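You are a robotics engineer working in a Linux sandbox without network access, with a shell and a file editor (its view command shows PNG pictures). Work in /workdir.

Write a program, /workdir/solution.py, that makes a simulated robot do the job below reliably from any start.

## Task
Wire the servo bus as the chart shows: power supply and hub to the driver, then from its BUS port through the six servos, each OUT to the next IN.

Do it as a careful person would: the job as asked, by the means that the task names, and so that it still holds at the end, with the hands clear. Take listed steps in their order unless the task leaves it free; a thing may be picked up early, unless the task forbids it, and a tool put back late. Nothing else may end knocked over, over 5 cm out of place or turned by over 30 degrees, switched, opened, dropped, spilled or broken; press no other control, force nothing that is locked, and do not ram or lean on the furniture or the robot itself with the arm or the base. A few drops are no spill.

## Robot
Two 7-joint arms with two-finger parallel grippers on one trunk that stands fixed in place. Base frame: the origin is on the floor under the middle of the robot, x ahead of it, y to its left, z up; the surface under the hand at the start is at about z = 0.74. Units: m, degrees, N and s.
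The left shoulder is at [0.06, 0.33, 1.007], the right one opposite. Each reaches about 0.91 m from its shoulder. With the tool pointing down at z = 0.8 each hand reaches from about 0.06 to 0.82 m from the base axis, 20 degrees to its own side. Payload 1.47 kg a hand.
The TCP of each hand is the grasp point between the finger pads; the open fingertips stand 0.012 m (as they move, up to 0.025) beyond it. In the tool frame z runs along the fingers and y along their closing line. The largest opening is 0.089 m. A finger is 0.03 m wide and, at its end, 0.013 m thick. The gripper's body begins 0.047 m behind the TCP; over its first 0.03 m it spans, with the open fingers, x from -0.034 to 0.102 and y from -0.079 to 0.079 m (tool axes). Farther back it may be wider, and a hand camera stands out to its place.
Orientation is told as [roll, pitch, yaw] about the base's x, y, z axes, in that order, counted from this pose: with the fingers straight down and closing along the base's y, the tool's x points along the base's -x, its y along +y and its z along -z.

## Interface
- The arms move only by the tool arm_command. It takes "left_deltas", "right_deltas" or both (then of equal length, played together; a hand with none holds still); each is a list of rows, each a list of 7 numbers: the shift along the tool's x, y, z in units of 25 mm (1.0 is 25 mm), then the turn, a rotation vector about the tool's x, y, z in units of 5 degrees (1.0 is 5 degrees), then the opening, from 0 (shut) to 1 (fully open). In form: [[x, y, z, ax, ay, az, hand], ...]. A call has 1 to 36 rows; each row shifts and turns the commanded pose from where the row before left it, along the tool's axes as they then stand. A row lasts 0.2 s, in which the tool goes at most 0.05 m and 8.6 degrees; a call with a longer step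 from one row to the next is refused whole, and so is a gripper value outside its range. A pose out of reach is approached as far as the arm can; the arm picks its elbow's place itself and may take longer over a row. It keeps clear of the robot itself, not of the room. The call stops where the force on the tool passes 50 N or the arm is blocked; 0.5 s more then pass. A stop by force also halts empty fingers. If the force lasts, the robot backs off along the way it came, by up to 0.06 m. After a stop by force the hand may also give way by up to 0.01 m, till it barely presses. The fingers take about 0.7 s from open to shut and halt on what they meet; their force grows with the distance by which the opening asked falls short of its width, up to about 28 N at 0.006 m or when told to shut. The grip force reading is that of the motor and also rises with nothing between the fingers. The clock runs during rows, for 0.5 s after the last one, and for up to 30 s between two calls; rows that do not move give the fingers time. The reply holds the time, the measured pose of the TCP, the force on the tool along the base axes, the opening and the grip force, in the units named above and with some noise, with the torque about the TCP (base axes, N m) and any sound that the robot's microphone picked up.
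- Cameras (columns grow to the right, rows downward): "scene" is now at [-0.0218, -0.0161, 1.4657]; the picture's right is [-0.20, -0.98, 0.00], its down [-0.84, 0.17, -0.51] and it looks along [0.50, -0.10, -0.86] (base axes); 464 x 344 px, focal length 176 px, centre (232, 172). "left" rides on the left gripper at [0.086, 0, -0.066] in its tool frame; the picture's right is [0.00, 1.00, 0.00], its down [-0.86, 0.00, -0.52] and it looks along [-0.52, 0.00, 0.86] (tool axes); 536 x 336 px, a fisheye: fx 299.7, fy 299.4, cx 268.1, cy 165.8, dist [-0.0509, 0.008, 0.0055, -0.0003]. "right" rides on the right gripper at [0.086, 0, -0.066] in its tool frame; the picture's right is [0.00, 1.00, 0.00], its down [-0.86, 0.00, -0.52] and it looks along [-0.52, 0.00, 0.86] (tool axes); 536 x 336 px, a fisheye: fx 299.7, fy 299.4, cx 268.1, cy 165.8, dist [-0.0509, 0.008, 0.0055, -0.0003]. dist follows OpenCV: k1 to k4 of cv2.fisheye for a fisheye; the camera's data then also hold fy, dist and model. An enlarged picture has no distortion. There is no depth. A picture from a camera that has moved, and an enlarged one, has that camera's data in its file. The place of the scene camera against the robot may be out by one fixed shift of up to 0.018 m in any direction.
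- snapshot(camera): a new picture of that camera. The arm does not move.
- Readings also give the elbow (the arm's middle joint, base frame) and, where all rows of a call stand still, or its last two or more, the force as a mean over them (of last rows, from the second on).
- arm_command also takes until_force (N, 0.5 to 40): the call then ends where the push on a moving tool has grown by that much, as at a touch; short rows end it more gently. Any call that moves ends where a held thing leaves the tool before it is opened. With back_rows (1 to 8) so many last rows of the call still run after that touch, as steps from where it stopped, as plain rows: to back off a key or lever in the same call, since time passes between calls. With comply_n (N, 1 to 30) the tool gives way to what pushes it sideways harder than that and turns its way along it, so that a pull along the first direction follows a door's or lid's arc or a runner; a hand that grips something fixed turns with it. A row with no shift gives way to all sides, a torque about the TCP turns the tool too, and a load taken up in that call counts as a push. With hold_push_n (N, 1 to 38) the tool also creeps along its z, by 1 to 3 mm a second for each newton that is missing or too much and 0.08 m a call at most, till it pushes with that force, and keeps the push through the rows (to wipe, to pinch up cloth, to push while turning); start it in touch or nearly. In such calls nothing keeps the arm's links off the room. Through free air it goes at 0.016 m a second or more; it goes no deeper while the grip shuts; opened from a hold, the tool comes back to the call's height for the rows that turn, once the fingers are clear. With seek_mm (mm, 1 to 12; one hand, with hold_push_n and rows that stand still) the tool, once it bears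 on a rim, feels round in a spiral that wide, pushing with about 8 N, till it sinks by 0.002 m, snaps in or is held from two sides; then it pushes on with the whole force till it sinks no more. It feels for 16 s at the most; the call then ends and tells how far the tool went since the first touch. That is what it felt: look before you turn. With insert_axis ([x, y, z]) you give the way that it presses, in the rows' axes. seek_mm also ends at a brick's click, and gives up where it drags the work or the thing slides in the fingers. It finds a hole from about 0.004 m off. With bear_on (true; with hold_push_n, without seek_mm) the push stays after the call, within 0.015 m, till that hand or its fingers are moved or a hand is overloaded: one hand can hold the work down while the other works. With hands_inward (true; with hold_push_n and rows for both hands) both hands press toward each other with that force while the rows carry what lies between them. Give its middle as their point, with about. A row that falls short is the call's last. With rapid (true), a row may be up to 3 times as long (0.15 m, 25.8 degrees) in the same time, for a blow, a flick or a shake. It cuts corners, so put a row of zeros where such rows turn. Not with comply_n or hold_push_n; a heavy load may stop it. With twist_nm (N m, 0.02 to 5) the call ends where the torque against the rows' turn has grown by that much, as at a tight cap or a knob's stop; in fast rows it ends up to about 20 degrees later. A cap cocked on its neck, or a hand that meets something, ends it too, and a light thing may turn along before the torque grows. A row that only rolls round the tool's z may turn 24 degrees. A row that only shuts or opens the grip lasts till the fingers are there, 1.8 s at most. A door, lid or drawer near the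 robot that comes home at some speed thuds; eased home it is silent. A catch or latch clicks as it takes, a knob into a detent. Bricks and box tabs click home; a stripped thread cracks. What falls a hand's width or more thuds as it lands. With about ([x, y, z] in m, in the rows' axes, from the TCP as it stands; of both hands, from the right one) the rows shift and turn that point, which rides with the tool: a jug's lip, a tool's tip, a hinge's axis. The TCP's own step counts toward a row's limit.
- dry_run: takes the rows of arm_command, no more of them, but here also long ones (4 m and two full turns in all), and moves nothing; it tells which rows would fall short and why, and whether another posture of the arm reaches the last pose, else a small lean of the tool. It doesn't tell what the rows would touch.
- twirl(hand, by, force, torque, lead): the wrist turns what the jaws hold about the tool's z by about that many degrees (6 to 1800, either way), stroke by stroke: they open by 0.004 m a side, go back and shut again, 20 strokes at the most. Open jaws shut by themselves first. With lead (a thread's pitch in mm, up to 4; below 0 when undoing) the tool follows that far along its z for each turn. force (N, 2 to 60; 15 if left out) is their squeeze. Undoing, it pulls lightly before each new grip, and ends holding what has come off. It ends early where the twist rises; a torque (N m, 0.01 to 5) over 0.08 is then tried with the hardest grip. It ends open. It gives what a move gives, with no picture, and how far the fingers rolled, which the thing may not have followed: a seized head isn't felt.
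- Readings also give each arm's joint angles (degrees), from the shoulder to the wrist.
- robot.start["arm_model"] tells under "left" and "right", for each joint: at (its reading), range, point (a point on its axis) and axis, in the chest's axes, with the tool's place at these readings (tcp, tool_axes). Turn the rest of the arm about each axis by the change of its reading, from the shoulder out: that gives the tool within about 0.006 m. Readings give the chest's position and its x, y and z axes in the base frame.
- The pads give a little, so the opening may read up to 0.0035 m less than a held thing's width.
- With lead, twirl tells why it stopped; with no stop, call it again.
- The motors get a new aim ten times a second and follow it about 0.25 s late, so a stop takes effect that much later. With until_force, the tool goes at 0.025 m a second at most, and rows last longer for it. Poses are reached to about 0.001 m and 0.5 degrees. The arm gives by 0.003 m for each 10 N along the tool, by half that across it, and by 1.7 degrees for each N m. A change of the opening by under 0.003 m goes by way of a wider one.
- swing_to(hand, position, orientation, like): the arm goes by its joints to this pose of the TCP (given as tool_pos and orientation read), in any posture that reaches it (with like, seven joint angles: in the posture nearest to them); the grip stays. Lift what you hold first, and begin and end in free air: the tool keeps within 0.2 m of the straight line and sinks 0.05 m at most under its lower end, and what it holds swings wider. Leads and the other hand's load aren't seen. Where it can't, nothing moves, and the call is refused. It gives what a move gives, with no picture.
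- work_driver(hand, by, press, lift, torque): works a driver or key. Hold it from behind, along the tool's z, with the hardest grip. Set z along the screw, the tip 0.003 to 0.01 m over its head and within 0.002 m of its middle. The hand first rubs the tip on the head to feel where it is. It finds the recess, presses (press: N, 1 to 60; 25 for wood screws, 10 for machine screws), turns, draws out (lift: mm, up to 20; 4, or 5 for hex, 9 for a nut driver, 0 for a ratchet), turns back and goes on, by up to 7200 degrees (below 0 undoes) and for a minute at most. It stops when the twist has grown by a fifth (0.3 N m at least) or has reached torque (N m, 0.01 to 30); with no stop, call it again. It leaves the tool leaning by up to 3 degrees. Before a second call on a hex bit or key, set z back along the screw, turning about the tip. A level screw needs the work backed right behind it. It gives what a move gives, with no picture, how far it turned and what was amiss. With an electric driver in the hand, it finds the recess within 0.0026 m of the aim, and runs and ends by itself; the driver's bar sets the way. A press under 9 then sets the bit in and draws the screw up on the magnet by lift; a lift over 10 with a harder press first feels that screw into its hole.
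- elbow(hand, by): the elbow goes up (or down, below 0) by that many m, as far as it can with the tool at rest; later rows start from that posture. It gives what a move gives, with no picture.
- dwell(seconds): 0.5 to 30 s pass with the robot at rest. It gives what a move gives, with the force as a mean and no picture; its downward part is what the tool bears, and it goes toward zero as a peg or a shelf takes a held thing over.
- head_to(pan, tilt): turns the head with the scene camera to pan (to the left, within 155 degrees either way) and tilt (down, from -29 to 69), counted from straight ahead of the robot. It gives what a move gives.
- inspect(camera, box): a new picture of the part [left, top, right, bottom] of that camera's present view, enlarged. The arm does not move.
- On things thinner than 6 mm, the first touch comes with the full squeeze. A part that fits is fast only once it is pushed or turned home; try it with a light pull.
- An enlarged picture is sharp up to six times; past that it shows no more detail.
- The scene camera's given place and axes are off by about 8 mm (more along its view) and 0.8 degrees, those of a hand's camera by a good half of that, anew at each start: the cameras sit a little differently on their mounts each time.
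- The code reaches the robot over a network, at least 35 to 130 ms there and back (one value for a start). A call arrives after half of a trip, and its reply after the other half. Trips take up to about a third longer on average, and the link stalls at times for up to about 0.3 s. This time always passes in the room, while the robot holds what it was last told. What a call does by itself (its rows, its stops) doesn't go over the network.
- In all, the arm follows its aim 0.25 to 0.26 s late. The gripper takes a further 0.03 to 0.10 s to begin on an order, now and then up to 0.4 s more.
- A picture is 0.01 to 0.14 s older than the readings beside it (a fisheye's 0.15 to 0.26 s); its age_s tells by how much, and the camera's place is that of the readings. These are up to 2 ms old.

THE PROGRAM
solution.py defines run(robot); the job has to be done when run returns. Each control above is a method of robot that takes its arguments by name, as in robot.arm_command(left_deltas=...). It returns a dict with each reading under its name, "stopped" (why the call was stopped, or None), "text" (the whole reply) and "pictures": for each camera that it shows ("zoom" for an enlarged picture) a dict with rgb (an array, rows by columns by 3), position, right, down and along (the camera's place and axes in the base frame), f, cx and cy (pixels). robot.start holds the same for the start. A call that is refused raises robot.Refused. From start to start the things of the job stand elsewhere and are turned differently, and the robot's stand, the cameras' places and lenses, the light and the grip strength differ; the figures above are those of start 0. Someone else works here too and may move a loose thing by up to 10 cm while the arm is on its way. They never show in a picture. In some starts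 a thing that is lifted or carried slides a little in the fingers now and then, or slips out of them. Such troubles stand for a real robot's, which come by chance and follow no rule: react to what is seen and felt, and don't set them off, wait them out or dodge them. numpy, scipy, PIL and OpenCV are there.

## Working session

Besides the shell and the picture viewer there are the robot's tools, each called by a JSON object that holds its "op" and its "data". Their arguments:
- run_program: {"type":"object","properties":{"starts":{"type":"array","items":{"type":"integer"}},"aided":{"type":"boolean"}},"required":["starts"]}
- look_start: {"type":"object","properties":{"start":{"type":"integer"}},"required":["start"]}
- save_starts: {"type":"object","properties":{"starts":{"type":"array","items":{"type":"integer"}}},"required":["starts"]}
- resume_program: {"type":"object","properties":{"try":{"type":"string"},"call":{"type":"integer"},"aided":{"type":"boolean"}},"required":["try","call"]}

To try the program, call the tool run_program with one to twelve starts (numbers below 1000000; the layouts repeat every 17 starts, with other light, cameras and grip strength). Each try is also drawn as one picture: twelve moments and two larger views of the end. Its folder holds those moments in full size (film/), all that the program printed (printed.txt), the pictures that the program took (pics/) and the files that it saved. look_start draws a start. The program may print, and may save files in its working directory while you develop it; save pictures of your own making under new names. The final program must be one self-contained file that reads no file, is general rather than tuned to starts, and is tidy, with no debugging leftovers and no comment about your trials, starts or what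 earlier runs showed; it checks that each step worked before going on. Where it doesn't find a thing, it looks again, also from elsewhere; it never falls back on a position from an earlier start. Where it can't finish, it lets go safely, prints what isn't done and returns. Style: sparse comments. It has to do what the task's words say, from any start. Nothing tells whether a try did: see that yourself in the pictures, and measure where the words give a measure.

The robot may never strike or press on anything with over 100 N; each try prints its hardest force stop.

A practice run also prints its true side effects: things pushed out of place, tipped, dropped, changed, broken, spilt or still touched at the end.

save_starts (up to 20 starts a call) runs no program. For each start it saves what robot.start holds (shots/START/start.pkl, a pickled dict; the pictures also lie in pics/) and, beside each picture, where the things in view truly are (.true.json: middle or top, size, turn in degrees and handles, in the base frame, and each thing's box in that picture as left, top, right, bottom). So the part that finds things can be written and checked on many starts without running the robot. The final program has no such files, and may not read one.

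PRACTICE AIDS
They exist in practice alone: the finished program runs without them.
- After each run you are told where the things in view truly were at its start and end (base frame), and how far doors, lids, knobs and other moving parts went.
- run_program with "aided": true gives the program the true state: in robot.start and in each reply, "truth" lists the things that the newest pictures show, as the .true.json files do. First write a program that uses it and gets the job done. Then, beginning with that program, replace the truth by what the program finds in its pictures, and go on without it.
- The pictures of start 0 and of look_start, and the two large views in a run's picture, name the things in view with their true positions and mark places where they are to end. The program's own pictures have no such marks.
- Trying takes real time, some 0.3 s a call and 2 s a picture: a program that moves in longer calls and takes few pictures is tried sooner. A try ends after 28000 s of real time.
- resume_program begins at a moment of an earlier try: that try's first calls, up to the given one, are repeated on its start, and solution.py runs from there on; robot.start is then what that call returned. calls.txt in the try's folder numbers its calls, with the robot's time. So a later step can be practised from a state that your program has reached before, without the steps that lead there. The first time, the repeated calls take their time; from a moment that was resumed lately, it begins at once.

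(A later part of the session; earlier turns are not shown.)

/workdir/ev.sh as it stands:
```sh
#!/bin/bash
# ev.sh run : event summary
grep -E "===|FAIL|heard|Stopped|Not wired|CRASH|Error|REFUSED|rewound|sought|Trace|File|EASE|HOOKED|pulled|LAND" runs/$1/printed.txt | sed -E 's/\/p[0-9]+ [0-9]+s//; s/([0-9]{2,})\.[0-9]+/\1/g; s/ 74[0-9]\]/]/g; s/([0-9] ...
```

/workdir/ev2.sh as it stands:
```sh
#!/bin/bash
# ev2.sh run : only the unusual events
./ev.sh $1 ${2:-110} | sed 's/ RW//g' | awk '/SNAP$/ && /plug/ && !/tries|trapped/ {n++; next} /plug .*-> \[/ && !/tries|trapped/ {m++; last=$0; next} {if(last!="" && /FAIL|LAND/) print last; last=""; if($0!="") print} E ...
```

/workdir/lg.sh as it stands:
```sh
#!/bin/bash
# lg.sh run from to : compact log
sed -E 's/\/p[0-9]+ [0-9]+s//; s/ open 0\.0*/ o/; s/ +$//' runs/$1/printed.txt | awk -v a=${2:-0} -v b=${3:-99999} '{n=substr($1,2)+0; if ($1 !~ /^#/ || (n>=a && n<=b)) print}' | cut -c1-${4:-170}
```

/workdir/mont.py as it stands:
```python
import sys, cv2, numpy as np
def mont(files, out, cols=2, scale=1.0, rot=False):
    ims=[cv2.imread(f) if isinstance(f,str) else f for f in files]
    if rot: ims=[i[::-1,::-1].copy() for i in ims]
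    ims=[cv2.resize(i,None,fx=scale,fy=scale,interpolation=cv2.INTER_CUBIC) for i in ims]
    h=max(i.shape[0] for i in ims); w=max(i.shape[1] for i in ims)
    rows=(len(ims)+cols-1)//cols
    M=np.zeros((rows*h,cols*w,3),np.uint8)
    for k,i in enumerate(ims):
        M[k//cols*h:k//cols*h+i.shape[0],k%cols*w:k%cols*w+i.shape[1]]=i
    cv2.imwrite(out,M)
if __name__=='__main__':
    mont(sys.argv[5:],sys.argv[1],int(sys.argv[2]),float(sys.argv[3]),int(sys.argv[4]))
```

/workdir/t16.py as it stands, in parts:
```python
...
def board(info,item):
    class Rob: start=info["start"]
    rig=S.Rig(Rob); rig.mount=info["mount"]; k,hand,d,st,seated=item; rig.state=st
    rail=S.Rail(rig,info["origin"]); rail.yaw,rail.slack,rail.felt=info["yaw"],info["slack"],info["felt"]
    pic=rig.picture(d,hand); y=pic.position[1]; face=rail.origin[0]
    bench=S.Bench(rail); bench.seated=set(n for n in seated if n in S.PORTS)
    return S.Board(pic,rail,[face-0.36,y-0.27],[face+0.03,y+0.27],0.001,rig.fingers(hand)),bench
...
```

```bash
cd /workdir; for d in runs/027_*; do echo "--- $d"; ./ev2.sh $(basename $d) 100; done; python3 st.py 027 | cut -c1-250
```

```text
--- runs/027_start136
#185 plug [412 119] -60 -> driver USB
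#193 LAND -0.0 SNAP
#339 plug [382 -132] -4 -> [343 -134] trapped True
#340 tow [382 -132] -4 at [354 -130] -4.6 by [-39 10]
#349 plug [377 -192] -92 -> servo 3 IN
#355 LAND -0.0 SNAP
plain snaps 14 plain moves 7
--- runs/027_start137
#173 plug [561 54] -76 -> driver USB
#181 stage [555 96] 0
#192 heard: pop, thud
plain snaps 17 plain moves 8
--- runs/027_start138
#289 plug [432 -123] 28 -> [439 -157]
#295 LAND 0.0
#365 plug [403 -156] 6 -> [343 -173] trapped True
#366 tow [403 -156] 6 at [371 -159] 1.3 by [-48 -5]
#375 plug [373 -157] 8 -> [331 -173] tries 1
#376 tow [373 -157] 8 at [346 -160] 2.6 by [-42 -4]
#480 plug [431 -174] -30 -> [367 -137] trapped True
#481 tow [431 -174] -30 at [374 -131] -44 by [-64 37]
#494 plug [420 -157] -32 -> [367 -137] trapped True
#495 tow [420 -157] -32 at [379 -135] -32 by [-53 20]
#583 reseat servo 3 IN
#592 sought [7.0 -0.9 0.6] None
#593 pulled 0.0 stopped in row 13 (right hand): the force on the tool changed by as much as was aske
plain snaps 16 plain moves 10
--- runs/027_start139
#153 plug [458 34] -64 -> [369 129]
#161 LAND -0.0
#163 LAND -0.0
#181 plug [428 57] 10 -> [369 45] trapped True
#182 tow [428 57] 10 at [401 52] 12 by [-47 0]
#205 plug [463 -38] -56 -> driver USB
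#215 LAND -0.0
#217 LAND 0.0
#219 LAND -0.0
#221 FAIL take
#226 plug [463 -37] -56 -> driver USB tries 1
#226 plug [443 -51] -12 -> [429 -62]
#233 LAND -0.0
#248 plug [469 -35] -52 -> driver USB tries 1
#248 plug [467 -11] -18 -> [417 -14]
#254 LAND -0.0
#258 FAIL take
#262 plug [489 -42] -58 -> driver USB
#269 LAND 0.0
#273 FAIL take
#278 plug [479 -27] -54 -> driver USB
#285 LAND 0.0
#289 FAIL take
#294 plug [470 -17] -52 -> driver USB
#301 LAND 0.0 SNAP
plain snaps 15 plain moves 10
--- runs/027_start140
#197 HOOKED
#263 sought [7.7 -0.0 -0.5] stopped in row 3 (right hand): it sank and bears again, or is held from 
plain snaps 16 plain moves 5
--- runs/027_start141
#403 plug [580 -347] -62 -> servo 5 IN
#409 LAND -0.0 SNAP
plain snaps 15 plain moves 7
--- runs/027_start142
#63 heard: thud
plain snaps 16 plain moves 6
--- runs/027_start143
#211 REFUSED swing_to it found no way there; nothing moved
plain snaps 16 plain moves 6
--- runs/027_start144
plain snaps 16 plain moves 4
--- runs/027_start145
plain snaps 16 plain moves 6
--- runs/027_start151
#96 plug [429 156] -2 -> [369 95]
#102 LAND 0.0
#171 uncross 1
#171 plug [370 82] -102 -> [381 -48]
#178 LAND 0.0
#180 LAND 0.0
#182 LAND 0.0
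#184 FAIL take
#189 uncross 2
#189 plug [350 82] -130 -> [369 131]
#197 LAND 0.0
#213 uncross 3
#213 plug [370 89] -88 -> [381 -24]
#220 LAND 0.0
#235 plug [514 98] -44 -> [405 107] trapped True
#236 tow [514 98] -44 at [414 100] 61 by [-25 -135]
#246 plug [471 79] 82 -> hub USB
#252 LAND 0.0
#267 sought [11 -0.1 -1.8] stopped in row 3 (left hand): it sank and bears again, or is held from tw
#273 sought [11 0.3 -2.1] stopped in row 3 (left hand): it sank and bears again, or is held from two
#279 sought [11 -0.0 -1.8] None
#280 pulled -2.0 stopped in row 3 (left hand): the force on the tool changed by as much as was asked
#286 plug [476 -20] -26 -> driver USB
#292 LAND 0.0
#296 FAIL take
#300 plug [460 -9.3] -24 -> driver USB
#306 LAND 0.0
#310 FAIL take
#314 plug [440 2.6] -26 -> driver USB
#320 LAND 0.0
#324 FAIL take
#328 plug [423 12] -30 -> driver USB
#334 LAND 0.0
#338 FAIL take
#342 plug [404 23] -34 -> driver USB
#348 LAND 0.0
#352 FAIL take
#356 plug [387 34] -40 -> driver USB
#362 LAND 0.0
#366 FAIL take
#370 plug [372 47] -44 -> driver USB
#376 LAND 0.0
#380 FAIL take
#384 plug [357 63] -50 -> driver USB
#391 LAND 0.0
#395 FAIL take
#400 plug [346 77] -54 -> driver USB
#407 LAND 0.0
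#411 FAIL take
#416 plug [334 94] -62 -> driver USB
#424 LAND 0.0
#428 FAIL take
#434 plug [323 112] -66 -> driver USB
#442 LAND 0.0
#446 FAIL take
#452 plug [315 131] -74 -> driver USB
#460 LAND 0.0
#464 FAIL take
#470 plug [307 150] -80 -> driver USB
#478 LAND 0.0
#482 FAIL take
#488 plug [303 169] -84 -> driver USB
#496 LAND 0.0
#500 FAIL take
#506 plug [301 191] -88 -> driver USB
#514 LAND 0.0
#518 FAIL take
#524 plug [300 212] -94 -> driver USB
#532 LAND 0.0
#536 FAIL take
#542 plug [301 232] -100 -> driver USB
#550 LAND 0.0
#554 FAIL take
#560 plug [303 252] -106 -> driver USB
#568 LAND 0.0
#570 LAND 0.0
#574 FAIL take
#575 Traceback (most recent call last):
  File "solution.py", line 1694, in run
  File "solution.py", line 1676, in wire_all
  File "solution.py", line 1664, in wire
#582 plug [309 271] -108 -> driver USB
#590 LAND 0.0
#594 FAIL take
#600 plug [314 289] -114 -> driver USB
#608 LAND 0.0
#612 FAIL take
#618 plug [323 307] -114 -> driver USB
#626 LAND 0.0
#630 FAIL take
#636 plug [331 325] -118 -> driver USB
#644 LAND 0.0
#648 FAIL take
#654 plug [340 344] -124 -> driver USB
#662 LAND 0.0
#666 FAIL take
#672 plug [350 359] -130 -> driver USB
#680 LAND 0.0
#684 FAIL take
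#690 plug [364 374] -136 -> driver USB
#698 LAND 0.0
#702 FAIL take
#708 plug [378 388] -142 -> driver USB
#716 LAND 0.0
#720 FAIL take
#726 plug [395 404] -114 -> driver USB
#731 FAIL take
#736 plug [395 405] -114 -> driver USB tries 1
#736 plug [418 397] -150 -> [441 299]
#741 FAIL take
#746 plug [394 404] -116 -> driver USB tries 1
#747 tow [394 404] -116 at [423 418] -17 by [-13 -93]
#753 plug [393 401] -118 -> driver USB tries 2
#761 LAND 0.0
#765 FAIL take
#771 plug [405 411] -72 -> driver USB
#776 FAIL take
#781 plug [405 411] -72 -> driver USB tries 1
#784 tow [405 411] -72 at [398 434] -72 by [-12 -100]
#794 plug [405 411] -72 -> driver USB tries 2
#799 FAIL take
#804 plug [405 410] -72 -> driver USB tries 3
#807 tow [405 410] -72 at [394 444] -72 by [-12 -123]
#817 plug [405 410] -72 -> driver USB tries 4
#822 FAIL take
#827 plug [405 411] -72 -> driver USB tries 5
#830 tow [405 411] -72 at [392 453] -72 by [-12 -124]
#840 plug [405 411] -72 -> driver USB tries 6
#845 FAIL take
#850 plug [405 411] -72 -> driver USB tries 7
#853 tow [405 411] -72 at [398 434] -72 by [-12 -100]
#863 plug [405 411] -72 -> driver USB tries 8
#868 FAIL take
#873 plug [405 411] -72 -> driver USB tries 9
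#876 tow [405 411] -72 at [388 464] -72 by [-12 -160]
#886 plug [405 411] -72 -> driver USB tries 10
#891 FAIL take
#896 plug [405 411] -72 -> driver USB tries 11
#899 tow [405 411] -72 at [384 476] -72 by [-24 -208]
#904 Traceback (most recent call last):
  File "solution.py", line 1694, in run
  File "solution.py", line 1676, in wire_all
  File "solution.py", line 1664, in wire
Not wired: hub USB to driver USB.
Not wired: driver BUS to servo 1 IN.
Not wired: servo 1 OUT to servo 2 IN.
Not wired: servo 2 OUT to servo 3 IN.
Not wired: servo 3 OUT to servo 4 IN.
Not wired: servo 4 OUT to servo 5 IN.
Not wired: servo 5 OUT to servo 6 IN.
plain snaps 2 plain moves 9
--- runs/027_start152
#206 plug [669 34] 24 -> [676 -28]
#212 LAND 0.0
plain snaps 16 plain moves 8
027_start136  | 
027_start137 #236 push [10.8, -0.4, -2.2] | 
027_start138 #583 seat servo 3 IN gap 0.9 yaw -6 s 0.91 | 
027_start139  | 
027_start140  | 
027_start141 #98 push [11.4, 0.1, -2.4]; #177 d[-2.2, 0.3, -0.4] dt -1 s 0.80 | 
027_start142 #91 d[-1.5, 1.6, 0.8] dt -2 s 0.77; #93 push [11.7, 0.1, -2.3]; #111 push [12.0, 0.1, -2.3]; #236 push [9.8, -0.2, -2.3] | 
027_start143 #163 d[-3.4, 0.6, -2.8] dt 3 s 0.77 | 
027_start144  | 
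027_start145 #278 d[-2.0, -0.1, -0.9] dt 1 s 0.85 | 
027_start151  | 
027_start152  | 
```

```bash
cd /workdir && ./lg.sh 027_start151 50 330 150 | grep -E "===|close|LAND|shoved|FAIL|heard|hold" | cut -c1-140; python3 - <<'E'
import cv2,glob
from mont import mont
ims=[]
for f in sorted(glob.glob("runs/027_start151/d*board.jpg")):
    n=int(f.split("/d")[-1][:4])
    if n<=300:
        im=cv2.imread(f)[:330,90:]; im=im.copy(); cv2.putText(im,str(n),(5,320),0,0.7,(0,255,255),2); ims.append(im)
mont(ims,"tmp/m.jpg",4,0.9)
E
```

```text
#52 === plug [496.6 44.6 746.3] -32 -> [465.6 -0.3983 746.3] trapped False tries 0
#55 close [499.2 45.6 746.3] -28 0.931 fit [0.3281 -0.4035 -0.7226] [0.3799 0.9867 -1.874] 0.9152 covered 0 beside 0.02044
#66 === plug [542.6 144.6 746.3] -14 -> [429.6 107.6 746.3] trapped False tries 0
#69 close [542.8 144 746.3] -14 0.9371 fit [0.7383 -0.158 -0.9795] [0.7761 3.248 -1.019] 0.831 covered 0 beside 6.047
#81 === plug [553.6 189.6 746.3] -12 -> [393.6 143.6 746.3] trapped False tries 0
#84 close [553.4 189.8 746.3] -12 0.9298 fit [0.6859 0.08804 -0.8126] [0.8304 3.211 1.271] 0.848 covered 0 beside 7.392
#96 === plug [429.6 156.6 746.3] -2 -> [369.6 95.6 746.3] trapped False tries 0
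#99 close [429.4 156.4 746.3] -2 0.9299 fit [0.774 -0.1706 -0.6324] [0.6791 3.844 -1.637] 0.8569 covered 0 beside 105.6
#102 LAND 0.018
#106 shoved -0.1203 0.8504
#109 hold [11.31 8.691e-15 24.84] -> [10.58 0.04838 25.35] tilt 1.253 3.027 0.8203 covered 0.01887
#116 === plug [425.6 251.6 746.8] -8 -> supply OUT trapped False tries 0
#119 close [425.8 251.4 746.8] -8 0.921 fit [0.7517 -0.02237 -0.7799] [0.7925 4.132 -0.2323] 0.7471 covered 0 beside 0.0001663
#126 hold [-5.822 -1.184e-14 22.86] -> [-6.157 -0.0575 22.6] tilt -0.3663 1.531 0.7616 covered 0
#128 heard: snap
#134 === plug [395.6 146.6 746.8] -74 -> driver DC trapped False tries 0
#139 close [396.6 148 746.8] -74 0.9146 fit [0.06511 -1.061 -0.5843] [0.3956 4.061 -0.04596] 0.7964 covered 0 beside 5.02
#147 hold [-8.078 1.237e-14 22.43] -> [-9.682 0.01432 22.05] tilt -0.2383 -3.327 0.7344 covered 0
#149 heard: snap
#157 === plug [484.6 68.6 746.3] 6 -> [477.6 55.6 746.3] trapped False tries 0
#160 close [484.8 69.2 746.3] 6 0.934 fit [-0.3841 -0.1783 -0.4269] [0.613 -0.6336 0.5715] 0.9506 covered 0 beside 1.031
#171 === uncross 1
#171 === plug [370.6 82.6 746.3] -102 -> [381.6 -48.4 746.3] trapped False tries 0
#175 close [371.6 80.8 746.3] -102 0.8573 fit [-0.01225 0.4367 -0.5277] [0.2268 1.774 -0.1249] 0.8596 covered 0 beside 271
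#178 LAND 0.036
#180 LAND 0.026
#182 LAND 0.018
#184 FAIL take
#189 === uncross 2
#189 === plug [350.6 82.6 746.3] -130 -> [369.6 131.6 746.3] trapped False tries 0
#194 close [349.6 82.4 746.3] -130 0.8514 fit [0.2392 0.07278 -0.3893] [-1.439 8.726 0.789] 0.8703 covered 0 beside 315
#197 LAND 0.036
#201 shoved -1.786 0.8471
#204 hold [12.72 -9.206e-15 23.02] -> [12.93 -0.3291 23.23] tilt 6.236 6.157 0.8293 covered 0
#213 === uncross 3
#213 === plug [370.6 89.6 746.3] -88 -> [381.6 -24.4 746.3] trapped False tries 0
#217 close [372 88.2 746.3] -88 0.9189 fit [0.168 -0.1818 -0.4865] [-0.9206 3.75 1.495] 0.841 covered 0 beside 87.46
#220 LAND 0.01
#224 shoved 0.7324 0.8307
#227 hold [1.976 -1.936e-14 22.88] -> [2.038 0.6266 23.23] tilt 1.261 3.376 0.788 covered 0
#235 === plug [514.6 98.6 746.3] -44 -> [405.6 107.6 746.3] trapped True tries 0
#236 === tow [514.6 98.6 746.3] -44 at [414.8 100.2 746.3] 61.33 by [-25 -135]
#246 === plug [471.6 79.6 746.3] 82 -> hub USB trapped False tries 0
#249 close [471.4 81.8 746.3] 70 0.8627 fit [0.1551 0.9585 -0.7556] [-2.415 16.08 5.239] 0.7945 covered 0 beside 26.15
#252 LAND 0.014
#256 shoved 2.017 0.8451
#258 shoved -0.3398 0.8448
#261 hold [-6.274 -3.1e-15 24.55] -> [-6.096 0.2268 24.05] tilt 13.67 20.94 0.8084 covered 0
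#264 hold [-6.096 0.2268 24.05] -> [-5.499 0.4377 23.72] tilt -0.05915 -0.9322 0.8578 covered 0
#270 hold [-5.499 0.4377 23.72] -> [-5.358 0.3823 23.67] tilt -0.03223 -0.107 0.8267 covered 0
#276 hold [-5.358 0.3823 23.67] -> [-5.226 0.2095 23.49] tilt 0.09251 1.191 0.866 covered 0
#286 === plug [476.6 -20.4 746.3] -26 -> driver USB trapped False tries 0
#289 close [477.6 -18.6 746.3] -22 0.9119 fit [-0.2335 -0.1563 -0.4756] [-0.534 8.983 0.0916] 0.8523 covered 0 beside 294.5
#292 LAND 0.026
#296 shoved -13.13 0.3933
#296 FAIL take
#300 === plug [460.6 -9.398 746.3] -24 -> driver USB trapped False tries 0
#303 close [461.2 -8.398 746.3] -24 0.8961 fit [-0.5331 0.1659 0.09781] [0.4205 12.62 1.294] 0.8436 covered 0 beside 242.3
#306 LAND 0.026
#310 shoved 7.384 0.277
#310 FAIL take
#314 === plug [440.6 2.602 746.3] -26 -> driver USB trapped False tries 0
#317 close [441.6 3.202 746.3] -26 0.891 fit [-0.364 -0.05826 -0.2491] [0.4026 12.24 1.019] 0.8445 covered 0 beside 242.9
#320 LAND 0.026
#324 shoved -15.34 0.4245
#324 FAIL take
#328 === plug [423.6 12.6 746.3] -30 -> driver USB trapped False tries 0
```

View /workdir/tmp/m.jpg

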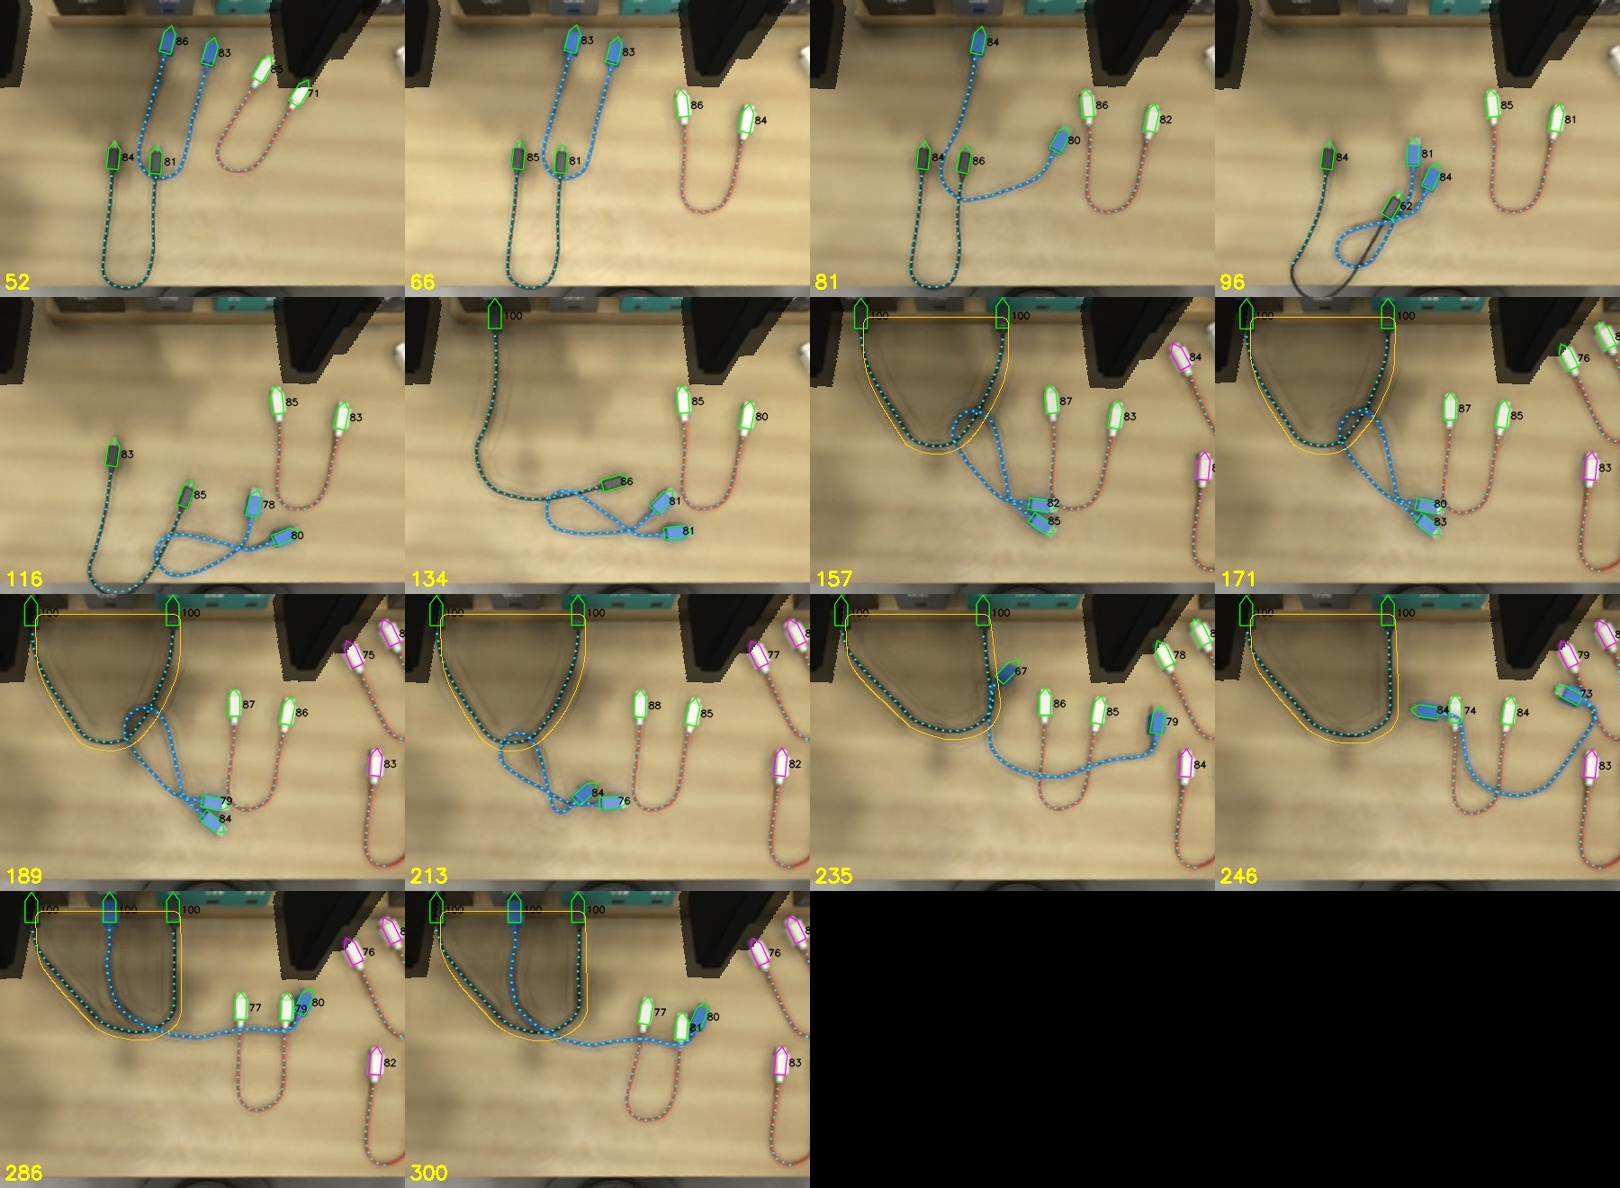

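```bash
cd /workdir; ls; wc -l src/*.py; cat mk.sh final.sh
```

```text
bm.py
build.sh
col.py
cr.sh
endv.py
ev.sh
ev2.sh
final.sh
fm.py
geo1.py
geo2.py
geo3.py
geo4.py
geo5.py
geo6.py
j7.py
kin0.py
lg.sh
lib0.py
mk.sh
mkres.py
mont.py
off.py
ortho0.py
pics
rp.py
runs
shots
showlog.py
solution.py
src
st.py
start0
sub.py
t1.py
t10.py
t11.py
t12.py
t13.py
t14.py
t15.py
t16.py
t17.py
t18.py
t19.py
t2.py
t20.py
t21.py
t22.py
t23.py
t24.py
t25.py
t26.py
t27.py
t28.py
t29.py
t3.py
t30.py
t31.py
t32.py
t4.py
t5.py
t6.py
t7.py
t8.py
t9.py
tmp
viz.py
   264 src/a_base.py
   129 src/b_rail.py
   333 src/c_vision.py
   244 src/d_layout.py
    72 src/dev.py
   733 src/e_job.py
    29 src/stress.py
    37 src/z_cross.py
     9 src/z_dry.py
    36 src/z_geo.py
    19 src/z_resume.py
    33 src/z_survey.py
  1938 total
./build.sh src/a_base.py src/b_rail.py src/c_vision.py src/d_layout.py src/e_job.py
#!/bin/bash
cd /workdir
cat src/{a_base,b_rail,c_vision,d_layout,e_job}.py | grep -v '#dbg$' > ${1:-solution.py}
python3 - ${1:-solution.py} <<'P'
import ast, sys, builtins, collections
src=open(sys.argv[1]).read(); t=ast.parse(src)
loads=collections.Counter(n.id for n in ast.walk(t) if isinstance(n,ast.Name) and isinstance(n.ctx,ast.Load))
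attrs=collections.Counter(n.attr for n in ast.walk(t) if isinstance(n,ast.Attribute) and isinstance(n.ctx,ast.Load))
stores={n.id for n in ast.walk(t) if isinstance(n,ast.Name) and isinstance(n.ctx,ast.Store)}|{n.arg for n in ast.walk(t) if isinstance(n,ast.arg)}
defs={n.name for n in ast.walk(t) if isinstance(n,(ast.FunctionDef,ast.ClassDef))}
imps={(a.asname or a.name) for n in ast.walk(t) if isinstance(n,(ast.Import,ast.ImportFrom)) for a in n.names}
exc={n.name for n in ast.walk(t) if isinstance(n,ast.ExceptHandler)}
print("undefined",[n for n in loads if n not in stores|defs|imps|exc and not hasattr(builtins,n)])
print("unused defs",[d for d in defs|imps if not loads[d] and not attrs[d] and d not in("__init__","run")])
print("unused attrs",{n.attr for n in ast.walk(t) if isinstance(n,ast.Attribute) and isinstance(n.ctx,ast.Store) and not attrs[n.attr]})
for f in ast.walk(t):
    if isinstance(f,(ast.FunctionDef,ast.Module)):
        l={n.id for n in ast.walk(f) if isinstance(n,ast.Name) and isinstance(n.ctx,ast.Load)}
        s={n.id for n in ast.walk(f) if isinstance(n,ast.Name) and isinstance(n.ctx,ast.Store)}|({a.arg for a in f.args.args} if isinstance(f,ast.FunctionDef) else set())
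        u=s-l-{"_","self"}
        if u: print("unused in",getattr(f,"name","module"),u)
print("lines",len(src.split("\n")),"longest",max(map(len,src.split("\n"))), "over 140:",sum(len(l)>140 for l in src.split("\n")))
P
```

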